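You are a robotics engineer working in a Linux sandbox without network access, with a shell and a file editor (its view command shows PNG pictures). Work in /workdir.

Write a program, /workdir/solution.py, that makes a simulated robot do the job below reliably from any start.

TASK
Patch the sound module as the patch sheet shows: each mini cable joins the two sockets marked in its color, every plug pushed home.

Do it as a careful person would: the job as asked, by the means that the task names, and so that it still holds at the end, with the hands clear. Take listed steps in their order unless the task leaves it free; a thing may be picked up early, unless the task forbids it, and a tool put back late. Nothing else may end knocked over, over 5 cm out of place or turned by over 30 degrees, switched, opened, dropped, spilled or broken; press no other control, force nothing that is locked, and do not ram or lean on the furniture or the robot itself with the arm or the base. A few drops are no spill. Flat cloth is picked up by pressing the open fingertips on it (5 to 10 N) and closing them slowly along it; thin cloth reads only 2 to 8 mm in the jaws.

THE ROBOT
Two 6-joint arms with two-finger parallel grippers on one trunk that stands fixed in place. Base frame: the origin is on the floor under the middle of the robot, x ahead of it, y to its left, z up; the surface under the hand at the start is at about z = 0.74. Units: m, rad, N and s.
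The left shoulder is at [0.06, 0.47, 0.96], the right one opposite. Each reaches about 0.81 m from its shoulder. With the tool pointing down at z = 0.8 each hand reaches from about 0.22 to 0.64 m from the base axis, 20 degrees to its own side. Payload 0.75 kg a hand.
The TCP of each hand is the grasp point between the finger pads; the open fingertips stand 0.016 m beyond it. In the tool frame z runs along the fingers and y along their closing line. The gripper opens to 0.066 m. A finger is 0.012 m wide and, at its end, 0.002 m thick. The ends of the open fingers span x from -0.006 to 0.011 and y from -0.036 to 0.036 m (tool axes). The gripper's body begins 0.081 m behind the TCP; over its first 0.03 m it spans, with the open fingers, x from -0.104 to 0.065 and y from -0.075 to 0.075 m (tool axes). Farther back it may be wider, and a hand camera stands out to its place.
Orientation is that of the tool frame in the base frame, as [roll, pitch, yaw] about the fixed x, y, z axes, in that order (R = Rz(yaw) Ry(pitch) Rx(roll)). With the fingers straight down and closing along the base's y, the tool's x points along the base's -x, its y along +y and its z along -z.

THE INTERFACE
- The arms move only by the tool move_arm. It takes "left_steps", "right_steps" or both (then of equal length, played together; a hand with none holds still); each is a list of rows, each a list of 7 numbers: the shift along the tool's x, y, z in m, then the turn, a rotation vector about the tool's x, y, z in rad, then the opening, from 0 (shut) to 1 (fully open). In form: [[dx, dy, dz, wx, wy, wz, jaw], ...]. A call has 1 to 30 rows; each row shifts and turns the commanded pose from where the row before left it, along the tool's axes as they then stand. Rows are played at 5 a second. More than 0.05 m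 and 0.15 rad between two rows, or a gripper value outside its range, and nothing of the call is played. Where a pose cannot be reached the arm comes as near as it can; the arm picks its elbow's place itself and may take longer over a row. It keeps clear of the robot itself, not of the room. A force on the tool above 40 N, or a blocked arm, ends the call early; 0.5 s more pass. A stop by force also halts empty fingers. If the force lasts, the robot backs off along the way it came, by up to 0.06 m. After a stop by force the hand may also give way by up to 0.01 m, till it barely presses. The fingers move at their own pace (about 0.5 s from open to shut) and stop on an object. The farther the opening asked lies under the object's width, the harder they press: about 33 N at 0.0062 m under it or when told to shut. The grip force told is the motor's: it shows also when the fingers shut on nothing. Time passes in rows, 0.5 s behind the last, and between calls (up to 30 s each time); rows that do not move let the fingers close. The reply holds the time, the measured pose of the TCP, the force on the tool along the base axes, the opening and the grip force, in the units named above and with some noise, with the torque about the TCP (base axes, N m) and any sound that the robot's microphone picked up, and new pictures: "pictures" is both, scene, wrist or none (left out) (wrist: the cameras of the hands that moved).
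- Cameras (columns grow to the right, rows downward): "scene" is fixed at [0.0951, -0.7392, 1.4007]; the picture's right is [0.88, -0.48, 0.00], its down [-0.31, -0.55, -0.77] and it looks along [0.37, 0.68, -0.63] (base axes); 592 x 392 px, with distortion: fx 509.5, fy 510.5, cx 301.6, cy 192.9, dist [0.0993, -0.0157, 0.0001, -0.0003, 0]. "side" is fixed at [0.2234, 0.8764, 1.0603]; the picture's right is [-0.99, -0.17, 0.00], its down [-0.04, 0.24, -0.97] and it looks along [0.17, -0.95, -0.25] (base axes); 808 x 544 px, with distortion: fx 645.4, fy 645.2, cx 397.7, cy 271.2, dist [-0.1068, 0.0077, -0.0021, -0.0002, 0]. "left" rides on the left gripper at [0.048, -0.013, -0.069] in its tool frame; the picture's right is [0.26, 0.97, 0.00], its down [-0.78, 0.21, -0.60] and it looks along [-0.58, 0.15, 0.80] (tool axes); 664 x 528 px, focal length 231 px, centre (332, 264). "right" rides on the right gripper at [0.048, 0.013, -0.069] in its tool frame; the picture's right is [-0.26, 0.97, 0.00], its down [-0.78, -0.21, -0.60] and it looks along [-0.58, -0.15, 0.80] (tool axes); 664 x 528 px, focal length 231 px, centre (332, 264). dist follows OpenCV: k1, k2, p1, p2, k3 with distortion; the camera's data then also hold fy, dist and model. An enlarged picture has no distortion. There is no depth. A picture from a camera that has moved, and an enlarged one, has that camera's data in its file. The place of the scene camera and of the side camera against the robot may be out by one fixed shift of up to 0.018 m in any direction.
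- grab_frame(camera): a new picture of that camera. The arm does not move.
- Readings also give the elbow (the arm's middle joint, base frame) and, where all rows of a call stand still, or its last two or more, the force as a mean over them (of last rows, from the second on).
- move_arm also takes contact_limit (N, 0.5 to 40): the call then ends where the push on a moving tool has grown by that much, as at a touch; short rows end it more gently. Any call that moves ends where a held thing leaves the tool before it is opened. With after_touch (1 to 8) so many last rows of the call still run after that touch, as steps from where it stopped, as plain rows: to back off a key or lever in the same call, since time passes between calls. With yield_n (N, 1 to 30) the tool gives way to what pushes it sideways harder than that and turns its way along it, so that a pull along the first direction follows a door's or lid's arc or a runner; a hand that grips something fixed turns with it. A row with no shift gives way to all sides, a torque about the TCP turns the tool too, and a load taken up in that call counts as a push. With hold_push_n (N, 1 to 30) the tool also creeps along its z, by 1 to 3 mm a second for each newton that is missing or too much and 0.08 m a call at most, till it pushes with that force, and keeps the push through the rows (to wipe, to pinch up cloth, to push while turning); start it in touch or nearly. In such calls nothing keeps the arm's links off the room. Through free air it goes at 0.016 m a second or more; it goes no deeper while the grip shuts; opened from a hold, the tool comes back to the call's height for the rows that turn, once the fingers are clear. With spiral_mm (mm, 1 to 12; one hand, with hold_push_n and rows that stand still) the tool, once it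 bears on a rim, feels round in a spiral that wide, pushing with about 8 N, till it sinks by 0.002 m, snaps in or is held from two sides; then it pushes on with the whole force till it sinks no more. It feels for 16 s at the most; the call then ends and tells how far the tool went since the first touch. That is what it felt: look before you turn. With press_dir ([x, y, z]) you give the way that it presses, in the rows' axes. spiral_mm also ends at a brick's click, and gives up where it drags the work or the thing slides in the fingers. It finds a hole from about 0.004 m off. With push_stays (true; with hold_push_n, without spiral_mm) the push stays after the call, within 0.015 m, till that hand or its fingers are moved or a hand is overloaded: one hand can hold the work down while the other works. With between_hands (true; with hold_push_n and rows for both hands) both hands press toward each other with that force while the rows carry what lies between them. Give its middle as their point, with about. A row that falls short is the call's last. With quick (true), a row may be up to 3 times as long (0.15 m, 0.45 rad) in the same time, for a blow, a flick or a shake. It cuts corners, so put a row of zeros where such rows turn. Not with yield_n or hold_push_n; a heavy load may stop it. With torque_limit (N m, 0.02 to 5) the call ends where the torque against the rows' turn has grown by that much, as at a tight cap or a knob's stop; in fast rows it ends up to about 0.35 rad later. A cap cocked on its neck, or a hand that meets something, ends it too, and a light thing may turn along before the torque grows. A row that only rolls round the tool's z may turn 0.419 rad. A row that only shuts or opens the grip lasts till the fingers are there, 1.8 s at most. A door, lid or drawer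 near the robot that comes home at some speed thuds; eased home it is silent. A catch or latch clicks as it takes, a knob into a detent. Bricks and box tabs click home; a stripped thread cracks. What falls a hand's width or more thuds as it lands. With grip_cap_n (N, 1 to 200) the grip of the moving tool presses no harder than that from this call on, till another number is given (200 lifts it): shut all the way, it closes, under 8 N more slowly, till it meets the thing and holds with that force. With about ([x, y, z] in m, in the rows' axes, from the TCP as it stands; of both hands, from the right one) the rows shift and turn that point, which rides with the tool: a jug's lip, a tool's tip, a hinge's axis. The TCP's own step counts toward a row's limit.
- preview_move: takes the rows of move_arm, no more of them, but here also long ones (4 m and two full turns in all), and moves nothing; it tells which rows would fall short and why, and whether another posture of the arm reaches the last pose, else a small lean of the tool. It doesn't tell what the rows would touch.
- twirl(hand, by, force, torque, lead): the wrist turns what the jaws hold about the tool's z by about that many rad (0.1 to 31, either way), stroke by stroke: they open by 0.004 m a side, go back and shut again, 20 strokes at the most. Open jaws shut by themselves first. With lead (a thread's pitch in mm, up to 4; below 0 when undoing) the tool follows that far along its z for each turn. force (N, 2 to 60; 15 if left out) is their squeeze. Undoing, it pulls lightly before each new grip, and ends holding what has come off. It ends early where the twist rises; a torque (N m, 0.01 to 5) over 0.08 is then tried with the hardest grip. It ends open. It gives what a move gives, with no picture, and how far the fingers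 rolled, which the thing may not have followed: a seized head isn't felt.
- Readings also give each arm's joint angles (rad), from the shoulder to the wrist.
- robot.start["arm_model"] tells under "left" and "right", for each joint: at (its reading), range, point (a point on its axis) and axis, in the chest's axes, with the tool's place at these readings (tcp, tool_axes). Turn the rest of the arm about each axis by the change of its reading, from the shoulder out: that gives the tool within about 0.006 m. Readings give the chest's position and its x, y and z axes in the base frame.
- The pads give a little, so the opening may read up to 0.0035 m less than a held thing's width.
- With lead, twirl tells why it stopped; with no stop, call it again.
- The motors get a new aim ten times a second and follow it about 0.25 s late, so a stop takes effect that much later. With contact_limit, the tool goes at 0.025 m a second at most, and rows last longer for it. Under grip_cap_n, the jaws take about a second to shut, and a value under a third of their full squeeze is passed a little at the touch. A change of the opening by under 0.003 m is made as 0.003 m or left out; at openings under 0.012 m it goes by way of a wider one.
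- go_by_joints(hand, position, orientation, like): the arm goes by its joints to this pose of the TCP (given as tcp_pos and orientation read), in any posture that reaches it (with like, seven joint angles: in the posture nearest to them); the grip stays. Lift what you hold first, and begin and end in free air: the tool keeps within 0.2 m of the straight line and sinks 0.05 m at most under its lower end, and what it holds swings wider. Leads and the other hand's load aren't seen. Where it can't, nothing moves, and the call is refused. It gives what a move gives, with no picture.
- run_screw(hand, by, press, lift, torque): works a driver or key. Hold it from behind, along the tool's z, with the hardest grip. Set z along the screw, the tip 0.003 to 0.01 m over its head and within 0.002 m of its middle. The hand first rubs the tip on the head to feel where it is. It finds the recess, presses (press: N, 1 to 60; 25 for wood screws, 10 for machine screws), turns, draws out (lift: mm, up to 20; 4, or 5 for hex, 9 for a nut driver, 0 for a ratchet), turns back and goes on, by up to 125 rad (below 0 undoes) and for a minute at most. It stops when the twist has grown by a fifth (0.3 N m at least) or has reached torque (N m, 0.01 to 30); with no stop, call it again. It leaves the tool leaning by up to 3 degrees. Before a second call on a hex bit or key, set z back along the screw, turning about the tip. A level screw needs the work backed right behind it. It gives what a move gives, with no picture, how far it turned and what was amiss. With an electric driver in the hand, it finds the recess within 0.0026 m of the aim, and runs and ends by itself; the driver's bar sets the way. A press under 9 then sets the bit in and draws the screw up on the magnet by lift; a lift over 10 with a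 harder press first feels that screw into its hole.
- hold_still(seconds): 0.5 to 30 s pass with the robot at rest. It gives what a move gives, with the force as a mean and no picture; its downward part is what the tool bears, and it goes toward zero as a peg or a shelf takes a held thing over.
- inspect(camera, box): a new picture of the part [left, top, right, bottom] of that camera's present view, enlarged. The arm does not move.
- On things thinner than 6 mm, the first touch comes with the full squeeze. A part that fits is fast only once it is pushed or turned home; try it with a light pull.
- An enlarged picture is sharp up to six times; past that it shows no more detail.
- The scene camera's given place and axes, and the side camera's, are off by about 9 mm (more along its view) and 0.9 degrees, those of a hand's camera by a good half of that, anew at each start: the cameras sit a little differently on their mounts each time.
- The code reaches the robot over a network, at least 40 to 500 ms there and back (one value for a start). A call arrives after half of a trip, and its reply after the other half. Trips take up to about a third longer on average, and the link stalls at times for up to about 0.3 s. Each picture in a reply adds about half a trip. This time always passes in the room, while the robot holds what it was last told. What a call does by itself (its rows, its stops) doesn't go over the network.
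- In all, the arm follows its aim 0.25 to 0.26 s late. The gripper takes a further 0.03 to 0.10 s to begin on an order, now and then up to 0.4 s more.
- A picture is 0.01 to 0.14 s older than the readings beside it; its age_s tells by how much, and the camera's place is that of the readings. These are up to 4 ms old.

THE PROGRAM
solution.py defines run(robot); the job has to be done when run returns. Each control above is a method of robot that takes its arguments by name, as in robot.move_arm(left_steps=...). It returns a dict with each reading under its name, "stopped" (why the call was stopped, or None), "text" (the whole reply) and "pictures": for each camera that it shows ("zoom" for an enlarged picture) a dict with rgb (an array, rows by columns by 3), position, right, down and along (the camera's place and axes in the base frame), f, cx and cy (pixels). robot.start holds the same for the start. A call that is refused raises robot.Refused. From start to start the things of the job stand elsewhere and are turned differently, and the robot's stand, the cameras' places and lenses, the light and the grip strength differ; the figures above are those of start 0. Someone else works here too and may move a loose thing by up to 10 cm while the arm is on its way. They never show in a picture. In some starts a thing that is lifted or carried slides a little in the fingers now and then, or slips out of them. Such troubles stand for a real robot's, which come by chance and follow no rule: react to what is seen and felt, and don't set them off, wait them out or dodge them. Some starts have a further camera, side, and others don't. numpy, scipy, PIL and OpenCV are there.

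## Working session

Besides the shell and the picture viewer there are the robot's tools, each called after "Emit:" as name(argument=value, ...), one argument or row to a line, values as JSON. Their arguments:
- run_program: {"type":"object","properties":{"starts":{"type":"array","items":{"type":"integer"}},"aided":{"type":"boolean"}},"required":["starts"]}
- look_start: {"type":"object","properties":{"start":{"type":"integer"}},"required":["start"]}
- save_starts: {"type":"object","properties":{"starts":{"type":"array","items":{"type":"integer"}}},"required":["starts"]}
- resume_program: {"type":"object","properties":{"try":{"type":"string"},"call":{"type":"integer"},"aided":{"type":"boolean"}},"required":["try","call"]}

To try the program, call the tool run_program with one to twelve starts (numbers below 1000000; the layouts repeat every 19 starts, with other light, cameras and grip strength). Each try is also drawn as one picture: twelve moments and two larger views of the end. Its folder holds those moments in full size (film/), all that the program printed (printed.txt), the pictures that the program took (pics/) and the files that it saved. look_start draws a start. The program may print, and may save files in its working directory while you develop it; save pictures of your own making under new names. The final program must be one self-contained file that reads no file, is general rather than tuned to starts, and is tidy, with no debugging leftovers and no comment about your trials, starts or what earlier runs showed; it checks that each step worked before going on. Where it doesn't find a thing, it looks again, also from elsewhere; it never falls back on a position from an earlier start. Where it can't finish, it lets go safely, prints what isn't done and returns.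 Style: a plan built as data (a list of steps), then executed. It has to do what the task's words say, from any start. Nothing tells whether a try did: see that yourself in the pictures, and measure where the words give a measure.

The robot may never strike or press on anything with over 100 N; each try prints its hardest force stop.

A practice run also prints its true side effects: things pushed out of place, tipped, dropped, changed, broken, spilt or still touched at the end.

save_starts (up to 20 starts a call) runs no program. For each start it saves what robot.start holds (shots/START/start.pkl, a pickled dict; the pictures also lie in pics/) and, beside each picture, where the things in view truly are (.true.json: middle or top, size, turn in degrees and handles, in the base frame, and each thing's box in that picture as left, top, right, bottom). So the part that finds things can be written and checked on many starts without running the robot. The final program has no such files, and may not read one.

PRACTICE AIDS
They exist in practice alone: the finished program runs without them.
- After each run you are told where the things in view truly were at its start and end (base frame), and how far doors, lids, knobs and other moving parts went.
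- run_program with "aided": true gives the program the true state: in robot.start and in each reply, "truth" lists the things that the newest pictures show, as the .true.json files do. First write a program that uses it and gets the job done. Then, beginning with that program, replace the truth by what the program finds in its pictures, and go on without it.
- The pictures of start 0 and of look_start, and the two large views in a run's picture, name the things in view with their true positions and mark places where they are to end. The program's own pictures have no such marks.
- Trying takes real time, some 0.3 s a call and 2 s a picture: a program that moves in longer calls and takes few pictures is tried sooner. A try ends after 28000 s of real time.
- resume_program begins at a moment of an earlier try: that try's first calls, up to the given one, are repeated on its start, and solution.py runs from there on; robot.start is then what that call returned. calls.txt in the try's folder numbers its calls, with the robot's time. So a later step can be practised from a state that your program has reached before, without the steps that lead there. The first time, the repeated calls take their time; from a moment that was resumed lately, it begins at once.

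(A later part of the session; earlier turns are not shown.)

```bash
cd /workdir && ls && wc -l src/*.py && cat exp/mall.sh
```

```text
build.py
dev
exp
pics
runs
shots
solution.py
src
src_023
src_024
src_025
src_026
src_028
src_029
src_030
src_031
src_032
src_033
src_034
src_035
src_old
start0
v
   100 src/a_geometry.py
   124 src/b_arm.py
    86 src/c_picture.py
   197 src/d_board.py
   209 src/e_plug.py
    77 src/f_world.py
   238 src/g_rig.py
   165 src/h_survey.py
   538 src/i_hold.py
   458 src/j_socket.py
    96 src/k_job.py
     7 src/l_run.py
  2295 total
#!/bin/bash
cd /workdir/exp
python3 mock.py 0 1 2 3 4 5 6 7 8 9 "$@" > /tmp/m1.txt 2>&1 & python3 mock.py 10 11 12 13 14 15 16 17 18 "$@" > /tmp/m2.txt 2>&1; wait
cat /tmp/m1.txt /tmp/m2.txt | cut -c1-${W:-400} | sed -E "s/np.float64//g; s/'//g" | head -${N:-70}
```

```bash
cd /workdir && python3 build.py dev/d1.py && cat dev/d1.py dev/hook.py build.py && time exp/mall.sh
```

```text
def run(robot):
    job = fresh(robot)
    try:
        while (plan := job.plan()) and job.troubles.total() < 20:
            job.perform(plan)
        job.finish()
    except Exception: tb()
import pickle, traceback, time, sys, os
np.set_printoptions(precision=4, suppress=True, linewidth=190)
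import builtins
def print(*a, **k):
    with open('out.txt', 'a') as f: builtins.print(*a, file=f, **k)
def snapshot(job):
    return dict(world=dict(vars(job.world)), lying=dict(job.survey.lying), order=job.patching.order, panel_seen={a.name: v for a, v in job.patching.panel_seen.items()}, dropped=dict(job.rig.dropped),
                arms=[{k: (dict(vars(v)) if k == 'grip' and v else v) for k, v in vars(a).items() if k != 'lens'} for a in job.arms])
LIMIT = 1400
class Spy:
    def __init__(s, robot, n=0, start=None):
        s.r, s.n, s.job, s.start, s.Refused, s.t, s.cpu = robot, n, None, start or robot.start, robot.Refused, 0, 0
        pickle.dump(s.start, open('start.pkl', 'wb'))
    def __getattr__(s, name):
        def f(**kw):
            s.n += 1
            if s.t > LIMIT: raise TimeoutError('dev limit')
            r = getattr(s.r, name)(**kw)
            if 'time' in r: s.t = r['time']
            if s.job:
                pickle.dump(dict(n=s.n, t=s.t, name=name, kw=kw, text=r['text'], truth=r.get('truth'), **snapshot(s.job)), open('log.pkl', 'ab'))
            for k, p in (r.get('pictures') or {}).items():
                pickle.dump(dict(p, n=s.n, cam=kw.get('camera', k), rgb=cv2.imencode('.jpg', p['rgb'][:, :, ::-1], [cv2.IMWRITE_JPEG_QUALITY, 95, cv2.IMWRITE_JPEG_SAMPLING_FACTOR, cv2.IMWRITE_JPEG_SAMPLING_FACTOR_444])[1].tobytes()), open('shots.pkl', 'ab'))
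            if 'heard' in r['text']: print('   HEARD', s.n, r['text'][r['text'].index('heard'):][:60].split('\n')[0])
            if 'out of reach' in r['text']: print('   SHORT', s.n, r['text'][r['text'].index('out of reach'):][45:150].split('\n')[0])
            if r.get('stopped'): print('   STOPPED', s.n, r['stopped'][:200])
            return r
        return f
def traced(obj, spy, names):
    for name in names:
        def wrap(f, name=name):
            def g(*a, **k):
                print(f'[{spy.n} t={spy.t:.0f} cpu={time.process_time():.0f} w={time.strftime("%H:%M:%S")}] {name}', *[(x.arm.name, x.socket, round(float(x.hold.angle) / DEG)) if isinstance(x, End) else getattr(x, 'name', x) for x in a[:1] if isinstance(x, (str, End, Arm))])
                if name == 'pick' and spy.job.world.seated: spy.grab_frame(camera='scene')
                return f(*a, **k)
            return g
        if hasattr(obj, name): setattr(obj, name, wrap(getattr(obj, name)))
STEPS = ['take_standing', 'pick', 'swivel', 'lift', 'take_hanging', 'hover', 'spread', 'enter', 'push_home', 'recover', 'finish', 'put_down', 'look_over', 'part']
def spied(spy):
    job = spy.job = Job(spy)
    for o in (job, job.handling, job.patching): traced(o, spy, STEPS)
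    return job
def fresh(robot): return spied(Spy(robot))
def resumed(robot, run, n):
    d = '/workdir/runs/' + run + '/'
    job = spied(Spy(robot, n, pickle.load(open(d + 'start.pkl', 'rb'))))
    f = open(d + 'log.pkl', 'rb'); out = open('log.pkl', 'ab')
    while True:
        try: e = pickle.load(f)
        except EOFError: break
        if e['n'] > n: break
        pickle.dump(e, out)
    out.close()
    vars(job.world).update(e['world']); job.survey.lying = e['lying']; job.patching.order = e['order']; job.patching.panel_seen = {a: e['panel_seen'][a.name] for a in job.arms if a.name in (e['panel_seen'] or {})}
    for a, v in zip(job.arms, e['arms']):
        vars(a).update(v)
        if a.grip: g = Grip(None, None); vars(g).update(a.grip); a.grip = g
        if 'left_tcp_pos' in robot.start: a.read(robot.start)
    return job
def tb(): print(''.join(traceback.format_exception(sys.exc_info()[1], limit=-4))[-1200:])
import sys,glob
parts=sorted(glob.glob('/workdir/src/[a-z]_*.py'))
code=''.join(open(p).read() for p in parts)
open('/workdir/exp/core.py','w').write(code)
if len(sys.argv)>1:
    if sys.argv[1]=='final': code=''.join(l for l in code.splitlines(True) if '# DEV' not in l)
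    else: code+='\n\n'+open('/workdir/dev/hook.py').read()+open(sys.argv[1]).read()
    compile(code,'solution.py','exec')
    open('/workdir/solution.py','w').write(code)
0 seated 12 t 732 cpu 21 {} gyrpbo
     {table: (-0.015, swivel.pick green, (left, [play, straight, swivel], 0, 3, [-0.16, 0.84, 1.65, -1.23, 0.97, -0.81])), plugs: (-0.005, take_standing orange r(1, 5)48, (right, [set_jaw, shut, take_standing], 0, 1, [0.53, 0.59, 1.84, 1.58, 0.48, -2.07]))}
1 seated 12 t 731 cpu 20 {} gypbro
     {margin: (-0.037, take_standing purple l(0, 1)48, (left, [play, straight, bring], 2, 3, [-1.16, 0.64, 1.76, 1.88, 0.21, -2.08])), table: (-0.005, swivel.pick purple, (left, [play, straight, swivel], 0, 2, [-0.53, 0.75, 1.8, -0.8, 1.26, -0.52])), plugs: (-0.009, enter red r(2, 4)48, (right, [nudge, peck, enter], 6, 10, [0.28, 0.69, 1.86, 1.43, 1.06, -2.35]))
2 seated 12 t 701 cpu 17 {} gyrpbo
     {table: (-0.005, swivel.pick yellow, (left, [play, straight, swivel], 0, 2, [0.15, 0.8, 1.68, -0.29, 1.52, -0.23])), plugs: (-0.006, take_standing red r(2, 4)48, (right, [set_jaw, shut, take_standing], 0, 1, [1.0, 0.7, 1.61, -1.37, 0.46, 1.8]))}
3 seated 12 t 707 cpu 12 {} gyrpbo
     {table: (-0.006, swivel.pick orange, (right, [play, straight, swivel], 0, 2, [0.05, 0.89, 1.47, 0.25, 1.65, 0.22])), plugs: (-0.006, take_standing red r(2, 4)48, (right, [set_jaw, shut, take_standing], 0, 1, [0.82, 0.9, 1.2, -0.98, 0.48, 1.3]))}
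4 seated 12 t 711 cpu 17 {} gyrpbo
     {table: (-0.007, swivel.pick green, (left, [play, straight, swivel], 0, 2, [-0.08, 0.89, 1.47, -0.81, 1.36, -0.7])), module: (-0.001, push_home green l(1, 1)48, (left, [set_jaw, let_go, leave_standing], 0, 1, [-1.06, 0.64, 1.98, 1.95, 0.82, -2.56])), plugs: (-0.006, take_standing red r(2, 4)48, (right, [set_jaw, shut, take_standing], 0, 1, [0.95, 0.7, 1.6, 
5 seated 12 t 729 cpu 19 {} gyrpbo
     {table: (-0.007, swivel.pick yellow, (left, [play, straight, swivel], 0, 2, [-0.03, 1.04, 1.15, -0.03, 1.85, -0.03])), plugs: (-0.006, take_standing red r(2, 4)48, (right, [set_jaw, shut, take_standing], 0, 1, [0.87, 1.0, 0.98, -0.73, 0.47, 0.96]))}
6 seated 12 t 717 cpu 19 {} gyrpbo
     {table: (-0.006, swivel.pick green, (left, [play, straight, swivel], 0, 2, [-0.22, 0.81, 1.67, -0.92, 1.21, -0.67])), plugs: (-0.005, take_standing orange r(1, 5)48, (right, [set_jaw, shut, take_standing], 0, 1, [0.49, 0.61, 1.8, 1.51, 0.5, -2.02]))}
7 seated 12 t 704 cpu 20 {} gyrpbo
     {table: (-0.006, swivel.pick orange, (right, [play, straight, swivel], 0, 2, [0.05, 0.89, 1.46, 0.25, 1.65, 0.22])), plugs: (-0.006, take_standing red r(2, 4)48, (right, [set_jaw, shut, take_standing], 0, 1, [0.86, 1.02, 0.95, -0.77, 0.53, 1.05]))}
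8 seated 12 t 697 cpu 20 {} gybrpo
     {table: (0.004, swivel.pick green, (left, [play, straight, swivel], 0, 2, [-0.41, 0.88, 1.45, -0.94, 1.15, -0.9])), plugs: (-0.006, take_standing yellow l(1, 0)48, (left, [set_jaw, shut, take_standing], 0, 1, [-1.12, 0.66, 1.7, 1.4, 0.54, -1.92]))}
9 seated 12 t 739 cpu 21 {} gbyrpo
     {margin: (-0.038, enter purple l(0, 1)48, (left, [nudge, peck, enter], 6, 10, [-0.52, 0.44, 2.56, -2.12, 1.0, 2.99])), table: (-0.006, swivel.pick blue, (right, [play, straight, swivel], 0, 2, [0.57, 0.79, 1.73, 0.99, 1.15, 0.67])), plugs: (-0.005, take_standing red r(2, 4)48, (right, [set_jaw, shut, take_standing], 0, 1, [1.17, 0.69, 1.62, -1.38, 0.46, 1.8
{find_module: 3, read_sheet: 3, find_cables: 4, pick_up: 73, swivel.pick: 80, lift: 69, take_hanging: 88, spread: 33, take_ends: 5, hover: 87, enter: 105, push_home: 156, take_standing: 29, look_over: 4, finish: 1}
10 seated 12 t 725 cpu 20 {} gyrpbo
     {table: (-0.007, swivel.pick purple, (left, [play, straight, swivel], 0, 2, [0.18, 0.9, 1.46, -0.64, 1.48, -0.57])), module: (-0.003, push_home green l(1, 1)48, (left, [set_jaw, let_go, leave_standing], 0, 1, [-1.0, 0.6, 2.1, 1.89, 0.9, -2.62])), plugs: (-0.006, take_standing purple l(0, 1)48, (left, [set_jaw, shut, take_standing], 0, 1, [-1.07, 0.54, 1.95,
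11 seated 12 t 682 cpu 20 {} gyrpbo
     {plugs: (-0.006, take_standing red r(2, 4)48, (right, [set_jaw, shut, take_standing], 0, 1, [0.95, 0.55, 1.93, -1.76, 0.43, 2.19]))}
12 seated 12 t 717 cpu 18 {} gybrpo
     {table: (-0.007, swivel.pick red, (right, [play, straight, swivel], 0, 2, [-0.23, 0.86, 1.55, 1.11, 1.07, 0.86])), plugs: (-0.006, take_standing red r(2, 4)52, (right, [set_jaw, shut, take_standing], 0, 1, [0.65, 0.6, 1.86, -2.13, 0.34, 2.4]))}
13 seated 12 t 716 cpu 12 {} gyrpbo
     {table: (-0.007, swivel.pick purple, (left, [play, straight, swivel], 0, 2, [0.12, 0.92, 1.42, -0.84, 1.35, -0.75])), module: (-0.002, push_home red r(2, 4)48, (right, [set_jaw, let_go, leave_standing], 0, 1, [0.94, 0.83, 1.55, -1.99, 0.57, 2.33])), plugs: (-0.006, take_standing red r(2, 4)48, (right, [set_jaw, shut, take_standing], 0, 1, [0.9, 0.8, 1.39, -
14 seated 12 t 730 cpu 18 {} gyrpbo
     {table: (-0.008, swivel.pick green, (left, [play, straight, swivel], 0, 2, [-0.26, 0.91, 1.43, -1.06, 1.12, -0.91])), module: (-0.0, push_home green l(1, 1)48, (left, [set_jaw, let_go, leave_standing], 0, 1, [-1.0, 0.8, 1.6, 1.85, 0.66, -2.29])), plugs: (-0.005, take_standing orange r(1, 5)48, (right, [set_jaw, shut, take_standing], 0, 1, [0.44, 0.59, 1.85,
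15 seated 12 t 720 cpu 19 {} gyrpbo
     {table: (-0.005, swivel.pick purple, (left, [play, straight, swivel], 0, 2, [-0.18, 0.78, 1.75, -0.34, 1.47, -0.25])), plugs: (-0.006, take_standing red r(2, 4)48, (right, [set_jaw, shut, take_standing], 0, 1, [1.05, 0.7, 1.62, -1.36, 0.49, 1.82]))}
16 seated 12 t 719 cpu 20 {} gyrpbo
     {table: (-0.007, swivel.pick yellow, (left, [play, straight, swivel], 0, 2, [-0.57, 0.88, 1.51, 0.73, 1.4, 0.62])), plugs: (-0.005, take_standing blue r(2, 5)48, (right, [set_jaw, shut, take_standing], 0, 1, [0.5, 0.68, 1.66, 1.38, 0.51, -1.87]))}
17 seated 12 t 737 cpu 20 {} gyrpbo
     {table: (-0.006, swivel.pick orange, (right, [play, straight, swivel], 0, 2, [0.05, 0.9, 1.46, 0.25, 1.65, 0.22])), module: (-0.001, push_home green l(1, 1)48, (left, [set_jaw, let_go, leave_standing], 0, 1, [-1.02, 0.56, 2.18, 1.89, 0.91, -2.67])), plugs: (-0.006, take_standing green r(1, 2)48, (right, [set_jaw, shut, take_standing], 0, 1, [1.17, 1.12, 0.7
18 seated 12 t 727 cpu 21 {} gyrpbo
     {table: (-0.007, swivel.pick purple, (left, [play, straight, swivel], 0, 2, [-0.13, 0.89, 1.49, -0.84, 1.32, -0.72])), plugs: (-0.005, take_standing orange r(1, 5)48, (right, [set_jaw, shut, take_standing], 0, 1, [0.43, 0.53, 1.96, 1.62, 0.54, -2.2]))}
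{find_module: 2, read_sheet: 2, find_cables: 4, pick_up: 71, swivel.pick: 79, lift: 78, take_hanging: 85, spread: 35, take_ends: 5, hover: 70, enter: 102, push_home: 159, take_standing: 29, look_over: 4, finish: 1}
real	3m11.573s
user	5m55.532s
sys	0m1.402s
```

```bash
cd /workdir && cat src/a_geometry.py src/b_arm.py src/c_picture.py src/f_world.py
```

```text
import collections
import contextlib
import functools
import itertools
import re

import cv2
import numpy as np
from scipy.spatial.transform import Rotation

HANDS = ("left", "right")
OTHER = {"left": "right", "right": "left"}
SIDE = {"left": 1, "right": -1}
X, Y, Z = np.eye(3)
DEG = np.pi / 180


class Trouble(Exception):
    """A step did not have its effect."""


class HeldUp(Trouble):
    """Something kept an arm from its goal."""


# ------------------------------------------------------------------ geometry

def length(v):
    return np.linalg.norm(v, axis=-1)


def unit(v):
    return v / np.maximum(length(v), 1e-12)[..., None]


def frame(rotation=np.eye(3), position=(0, 0, 0)):
    """A 4 x 4 pose, or a stack of them."""
    stack = np.broadcast_shapes(np.shape(rotation)[:-2], np.shape(position)[:-1])
    pose = np.zeros(stack + (4, 4))
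    pose[..., :3, :3], pose[..., :3, 3], pose[..., 3, 3] = rotation, position, 1
    return pose


def shift(vector):
    return frame(position=vector)


def inverse(pose):
    return np.linalg.inv(pose)


def carry(pose, points):
    """Points given in a frame, expressed in that frame's parent."""
    return np.asarray(points) @ pose[:3, :3].T + pose[:3, 3]


def rotation(vector):
    vector = np.asarray(vector, float)
    matrices = Rotation.from_rotvec(vector.reshape(-1, 3)).as_matrix()
    return matrices.reshape(vector.shape + (3,))


def about(axis, angle):
    return rotation(np.multiply.outer(angle, axis))


def rotation_vector(pose):
    return Rotation.from_matrix(pose[..., :3, :3]).as_rotvec()


def aligning(a, b):
    """The smallest rotation that takes direction a to direction b."""
    normal = np.cross(a, b) + 1e-9 * X
    return rotation(unit(normal) * np.arctan2(length(normal), np.dot(a, b)))


def blend(a, b, parts):
    """Poses at the given parts of the straight way from pose a to pose b."""
    turn = np.multiply.outer(parts, rotation_vector(inverse(a) @ b))
    way = np.multiply.outer(parts, b[:3, 3] - a[:3, 3])
    return frame(a[:3, :3] @ rotation(turn), a[:3, 3] + way)


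def attitude(heading, pitch, roll=0.0):
    """Tool axes: fingers raised from straight down by pitch, toward heading."""
    return about(Z, heading) @ about(Y, np.pi - pitch) @ about(Z, roll)


def combinations(*choices):
    """One flat array for each list of choices, covering all their combinations."""
    return [grid.ravel() for grid in np.meshgrid(*choices, indexing="ij")]


def retracted(pose, distance):
    return pose @ shift(-distance * Z)


def level(direction):
    return unit(direction * (1, 1, 0))


# ---------------------------------------------------------------------- arms

UPPER_ARM, FOREARM, HAND = np.hypot(0.3, 0.06), 0.3, 0.2
ELBOW_OFFSET = np.arctan2(0.06, 0.3)
# Working ranges: the elbow and the wrist stay bent, away from their singularities.
JOINT_LOW = np.array([-2.6, -1.5, ELBOW_OFFSET + 0.3, -2.95, 0.25, -2.95])
JOINT_HIGH = np.array([2.6, 1.17, 2.9, 2.95, 2.1, 2.95])
# How far friction lets each joint rest behind its command, and how that grows with each metre of reach.
JOINT_PLAY = np.array([0.0025, 0.0085, 0.0075, 0.003, 0.004, 0.003])
LOAD_PLAY = np.array([0, 0.023, 0, 0, 0, 0])
JOINT_STIFFNESS = np.array([160, 215, 440, 52, 110, 50])
SHOULDER, WRIST = np.array([0, 1, 0, 0, 0, 0]), np.array([0, 0, 0, 1, 1, 1])
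FULL_OPENING = 0.066
FINGER_END, FINGER_MIDDLE = 0.016, 0.0045
BODY_SPHERES = 10


def hand_spheres(side, opening):
    """Spheres (x, y, z, radius) that cover a hand, in its tool frame: first its body, then its fingers."""
    spheres = [(0, 0, -0.14, 0.04), (0, 0, -0.19, 0.036),
               (0.054, -0.014 * side, -0.078, 0.016), (0.036, -0.013 * side, -0.092, 0.012),
               (-0.087, 0, -0.116, 0.026), (-0.05, 0, -0.118, 0.022)]
    spheres += [(0, y, -0.103, 0.027) for y in (-0.052, -0.018, 0.018, 0.052)]
    for z, radius in ((0.012, 0.004), (0.002, 0.007), (-0.012, 0.011), (-0.032, 0.017), (-0.058, 0.023)):
        aside = opening / 2 + 0.7 * radius - 0.002
        spheres += [(FINGER_MIDDLE, sign * aside, z, radius) for sign in (-1, 1)]
    return np.array(spheres)


class Arm:
    """One arm's kinematics and its latest readings."""

    def __init__(self, name, start):
        self.name, self.side = name, SIDE[name]
        self.shoulder = np.array(start["chest position"]) + (0.06, 0.47 * self.side, 0)
        self.lead, self.looseness = np.zeros(6), np.ones(6)
        self.jaw = 1.0
        self.grip = None
        self.read(start)
        self.lens = Picture(start["pictures"][name])
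        self.mount, self.tint = inverse(self.pose) @ self.lens.pose, 0.0
        self.home = self.solve(frame(attitude(-0.5 * self.side, 25 * DEG), (0.3, 0.24 * self.side, 1.1)))[0]

    def read(self, reply):
        turn = Rotation.from_euler("xyz", reply[self.name + "_orientation"])
        self.pose = frame(turn.as_matrix(), reply[self.name + "_tcp_pos"])
        self.joints = self.solve(self.pose)[0]
        self.opening = reply[self.name + "_opening"]
        self.force = np.array(reply[self.name + "_wrist_force"])  # DEV

    def links(self, joints):
        """The tool's pose and the elbow's place for joint angles."""
        q = np.moveaxis(joints, -1, 0)
        waist = about(Z, q[0])
        upper, fore = waist @ about(Y, q[1] + ELBOW_OFFSET), waist @ about(Y, q[1] + q[2])
        tool = fore @ about(Z, q[3]) @ about(Y, q[4]) @ about(Z, q[5])
        elbow = self.shoulder + UPPER_ARM * upper[..., 2]
        return frame(tool, elbow + FOREARM * fore[..., 2] + HAND * tool[..., 2]), elbow

    def solve(self, pose):
        """Joint angles for a tool pose, and their least margin (negative: out of reach)."""
        wrist = pose[..., :3, 3] - HAND * pose[..., :3, 2] - self.shoulder
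        cosine = (length(wrist) ** 2 - UPPER_ARM ** 2 - FOREARM ** 2) / (2 * UPPER_ARM * FOREARM)
        bend = np.arccos(np.clip(cosine, -1, 1))
        waist = np.arctan2(wrist[..., 1], wrist[..., 0])
        lean = (np.arctan2(length(wrist[..., :2]), wrist[..., 2])
                - np.arctan2(FOREARM * np.sin(bend), UPPER_ARM + FOREARM * np.cos(bend)))
        w = about(Y, -lean - bend) @ about(Z, -waist) @ pose[..., :3, :3]
        joints = np.stack([waist, lean - ELBOW_OFFSET, bend + ELBOW_OFFSET,
                           np.arctan2(w[..., 1, 2], w[..., 0, 2]),
                           np.arccos(np.clip(w[..., 2, 2], -1, 1)),
                           np.arctan2(w[..., 2, 1], -w[..., 2, 0])], -1)
        return joints, np.minimum(joints - JOINT_LOW, JOINT_HIGH - joints).min(-1)

    def spheres(self, joints, opening=None):
        """Centres and radii of spheres that cover the hand and the arm."""
        pose, elbow = self.links(joints)
        hand = hand_spheres(self.side, self.opening if opening is None else opening)
        centres = hand[:, :3] @ np.swapaxes(pose[..., :3, :3], -1, -2) + pose[..., None, :3, 3]
        wrist = pose[..., :3, 3] - HAND * pose[..., :3, 2]
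        arm = [wrist + (elbow - wrist) * part for part in (0.2, 0.4, 0.6, 0.8, 1)]
        return np.concatenate([centres, np.stack(arm, -2)], -2), np.r_[hand[:, 3], [0.04] * len(arm)]

    def play(self, joints):
        reach = UPPER_ARM * np.sin(joints[1] + ELBOW_OFFSET) + FOREARM * np.sin(joints[1] + joints[2])
        return (JOINT_PLAY + LOAD_PLAY * reach) * self.looseness

    def aims(self, track):
        """Joint commands for a track, from the present one on: each joint is led by its play."""
        aims, lead = [self.joints + self.lead], self.lead
        for before, joints in zip([self.joints, *track], track):
            lead = np.clip(lead + 10 * (joints - before), -self.play(joints), self.play(joints))
            aims.append(joints + lead)
        return np.array(aims)

    def follow(self, before, aims):
        """Tell from where a free move has ended how far each joint's command now leads it."""
        errors, play, joints = np.linspace(-0.05, 0.05, 101)[:, None], self.play(self.joints), before
        moved, leads = self.joints - before, (aims[0] - before, aims[-1] - self.joints)
        if 0.004 < abs(moved[1]) < 0.3 and leads[0][1] * np.sign(moved[1]) < -0.8 * play[1] and leads[1][1] * moved[1] > 0:
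            # The shoulder has turned back, which shows how much play it has.
            ratio = abs(leads[1] - leads[0])[1] / (2 * play[1])
            self.looseness[1] = np.clip(self.looseness[1] * np.clip(ratio, 0.7, 1.3) ** 0.3, 0.7, 1.2)
        for aim in aims:
            joints = np.clip(joints, aim + errors - play, aim + errors + play)
        best = ((abs(joints - self.joints) - 0.002).clip(0) + 0.3 * abs(errors)).argmin(0)
        self.lead = aims[-1] + errors[best, 0] - self.joints

    def slopes(self, point):
        """How a point of the tool, given in its frame, moves with each joint: one row a joint."""
        places = self.links(self.joints + 1e-6 * np.eye(7, 6))[0][:, :3] @ (*point, 1)
        return (places[:6] - places[6]) / 1e-6

    def give(self, force):
        """How far the joints give way when the tool exerts a force."""
        return self.slopes((0, 0, 0)) @ force / JOINT_STIFFNESS

    def steps(self, track):
        """Shifts and turns, in the tool's axes, from each pose of a joint track to the next."""
        poses = self.links(track)[0]
        steps = inverse(poses[:-1]) @ poses[1:]
        return np.c_[steps[:, :3, 3], rotation_vector(steps)]


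# ------------------------------------------------------------------ pictures

# Colours as (log red/green, log blue/green).
COLOURS = {"green": (-0.29, -0.42), "yellow": (0.28, -1.12), "red": (1.0, -0.26),
           "purple": (0.38, 0.35), "blue": (-0.15, 0.19), "orange": (0.7, -0.9)}
CREAM = (0.1, -0.21)  # the panel's face
BACKGROUND = [(0.04, -0.05), (0.12, -0.22), (0.26, -0.48), (0.38, -0.62), (0.47, -0.5), (0.3, -0.25), (0, -0.25)]


def sample(image, pixels):
    """The image's values at pixel positions of any array shape."""
    shape = pixels.shape[:-1]
    grid = np.clip(pixels, -1e4, 1e4).astype(np.float32).reshape(-1, shape[-1], 2)
    values = cv2.remap(image, grid[..., 0], grid[..., 1], cv2.INTER_LINEAR, borderMode=cv2.BORDER_REPLICATE)
    return values.reshape(shape + image.shape[2:])


def blur(image, sigma):
    return cv2.GaussianBlur(image.astype(np.float32), (0, 0), sigma)


def peaks(scores, offsets):
    """For each row of scores: the offset of its peak, between samples, and the peak's height."""
    k = np.clip(scores.argmax(1), 1, len(offsets) - 2)
    before, top, after = (scores[np.arange(len(k)), k + i] for i in (-1, 0, 1))
    part = np.clip(0.5 * (before - after) / np.minimum(before - 2 * top + after, -1e-9), -1, 1)
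    return offsets[k] + part * (offsets[1] - offsets[0]), top


def colour_tables():
    """For each colour, a table from chroma (50 cells a unit, 0 in the middle) to likeness, 0 to 1."""
    chroma = np.stack(np.meshgrid(*[np.arange(-100, 101) / 50] * 2), -1)[:, :, None]
    gaps = {name: length(chroma - np.outer((0.8, 1, 1.2), colour)).min(2) for name, colour in COLOURS.items()}
    background = length(chroma - BACKGROUND).min(2)
    rivals = {name: np.min([background] + [gaps[other] for other in gaps if other != name], 0) for name in gaps}
    return {name: np.clip(0.5 + 1.1 * (rivals[name] - gaps[name]) / (rivals[name] + gaps[name]), 0, 1).astype(np.float32)
            for name in gaps}


COLOUR_TABLES = colour_tables()


class Picture:
    """A hand camera's picture, with its pinhole model and its pose in the base frame."""

    def __init__(self, data):
        self.rgb, self.focus = data["rgb"], data["f"]
        self.centre = np.array([data["cx"], data["cy"]]) - 0.5
        self.size = np.array(self.rgb.shape[1::-1])
        axes = Rotation.from_matrix(np.transpose([data["right"], data["down"], data["along"]]))
        self.pose = frame(axes.as_matrix(), data["position"])
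        self.smooth = blur(self.rgb, 0.8) + 12
        self.level = 0.5 * (self.smooth.min(2) + self.smooth.mean(2))
        self.hidden = np.zeros(self.level.shape, np.uint8)
        self.tint = 0.0  # the colour cast, as a chroma

    def pixel(self, points):
        return points[..., :2] / np.maximum(points[..., 2:], 1e-4) * self.focus + self.centre

    def ray(self, pixels):
        slope = (pixels - self.centre) / self.focus
        return unit(np.concatenate([slope, np.ones_like(slope[..., :1])], -1))

    def slope(self, points, across):
        """How far points move across the picture, in given directions, per metre of their shift."""
        depth = points[:, 2:]
        return np.c_[across, -(across * points[:, :2]).sum(1, keepdims=True) / depth] * self.focus / depth

    def shows(self, pixels, border=1):
        return ((pixels >= border) & (pixels <= self.size - 1 - border)).all(-1)

    def hide(self, corners):
        """Mark what lies behind the hull of these points as hidden."""
        cv2.fillConvexPoly(self.hidden, cv2.convexHull(self.pixel(corners).round().astype(np.int32)), 1)

    def clear(self, pixels):
        return sample(self.hidden, pixels) == 0

    def chroma(self):
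        return np.log(self.smooth[..., ::2] / self.smooth[..., 1:2]) - self.tint

    def likeness(self, colour):
        """How much each pixel looks like this colour, from 0 to 1."""
        return sample(COLOUR_TABLES[colour], 100 + 50 * self.chroma())



# ------------------------------------------------------------------ obstacles

# The robot's deck and the arms' bases, as poses and half sizes.
BODY = [(shift((0, 0, 0.735)), (0.17, 0.65, 0.1))] + [(shift((0.06, y, 0.92)), (0.08, 0.08, 0.09)) for y in (-0.47, 0.47)]
MODULE_MIDDLE, MODULE_HALF = np.array([(-0.009, 0, -0.025), (0.092, 0.166, 0.025)])


class World:
    """What is known of the room: boxes for the arms to keep clear of."""

    def __init__(self):
        self.panel = self.sheet = None
        self.wiring = {}  # for each colour, the two sockets that it is to join
        self.entered = {}  # for each socket that has a pin in it, the plug's colour
        self.seated = set()  # the sockets whose plugs are pushed home
        self.hanging = None  # a box round the cable that hangs from a hand, while the other one is after it

    def place_panel(self, sightings):
        turn = np.mean([rotation_vector(panel)[2] for panel in sightings])
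        self.panel = frame(about(Z, turn), [*np.mean(sightings, 0)[:2, 3], PANEL_Z])

    def forget(self, socket):
        """Note that a socket is empty again."""
        del self.entered[socket]
        self.seated.discard(socket)

    def socket(self, socket):
        return carry(self.panel, PANEL.dot(socket))

    def over_module(self, places, margin):
        return (abs(carry(inverse(self.panel), places)[..., :2] - MODULE_MIDDLE[:2]) < MODULE_HALF[:2] + margin).all(-1)

    def plug_box(self, socket):
        return frame(self.panel[:3, :3], self.socket(socket) + 0.024 * Z), (0.005, 0.005, 0.024)

    def boxes(self, standing=None):
        """Poses and half sizes: the table, the robot's body, the module, its plugs and the sheet."""
        boxes = [(shift((0.7, 0, TABLE_Z - 0.1)), (0.6, 1.5, 0.1))] + BODY
        if self.panel is not None:
            boxes += [(self.panel @ shift(MODULE_MIDDLE), MODULE_HALF),
                      (self.panel @ shift((0.052, 0.048, 0.009)), (0.011, 0.083, 0.009))]
            boxes += [self.plug_box(socket) for socket in (self.entered if standing is None else standing)]
        if self.sheet is not None:
            half = (SHEET_TOP - SHEET_FOOT) / 2
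            boxes.append((self.sheet @ shift((SHEET_FOOT + half, 0, -0.1)), (half + 0.01, SHEET_SIDE + 0.015, 0.11)))
        return boxes

    def gaps(self, arm, joints, opening=None, boxes=None):
        """For each posture, the arm's gap to each box (last axis); negative where they overlap."""
        centres, radii = arm.spheres(joints, opening)
        gaps = []
        for pose, half in boxes or self.boxes():
            beyond = abs((centres - pose[:3, 3]) @ pose[:3, :3]) - half
            gaps.append((length(beyond.clip(0)) + beyond.max(-1).clip(None, 0) - radii).min(-1))
        return np.stack(gaps, -1)


def box_along(a, b, radius):
    return frame(aligning(Z, unit(b - a)), (a + b) / 2), (radius, radius, length(b - a) / 2)


def crowding(gaps, room):
    """A cost that grows as gaps fall below room, and steeply where things overlap."""
    return (1 - gaps / room).clip(0) ** 2 + 300 * (-0.003 - gaps).clip(0)


def gap_between(arms, postures):
    """The least gap between the two arms, for each pair of postures."""
    (a, a_radii), (b, b_radii) = (arm.spheres(joints) for arm, joints in zip(arms, postures))
    return (length(a[..., :, None, :] - b[..., None, :, :]) - a_radii[:, None] - b_radii).min((-1, -2))


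def shortfall(gaps, wanted):
    """How far gaps along a way fall below what is wanted, or below what its two ends have."""
    return max(0, (np.minimum(wanted, np.minimum(gaps[0], gaps[-1])) - gaps).max())
```

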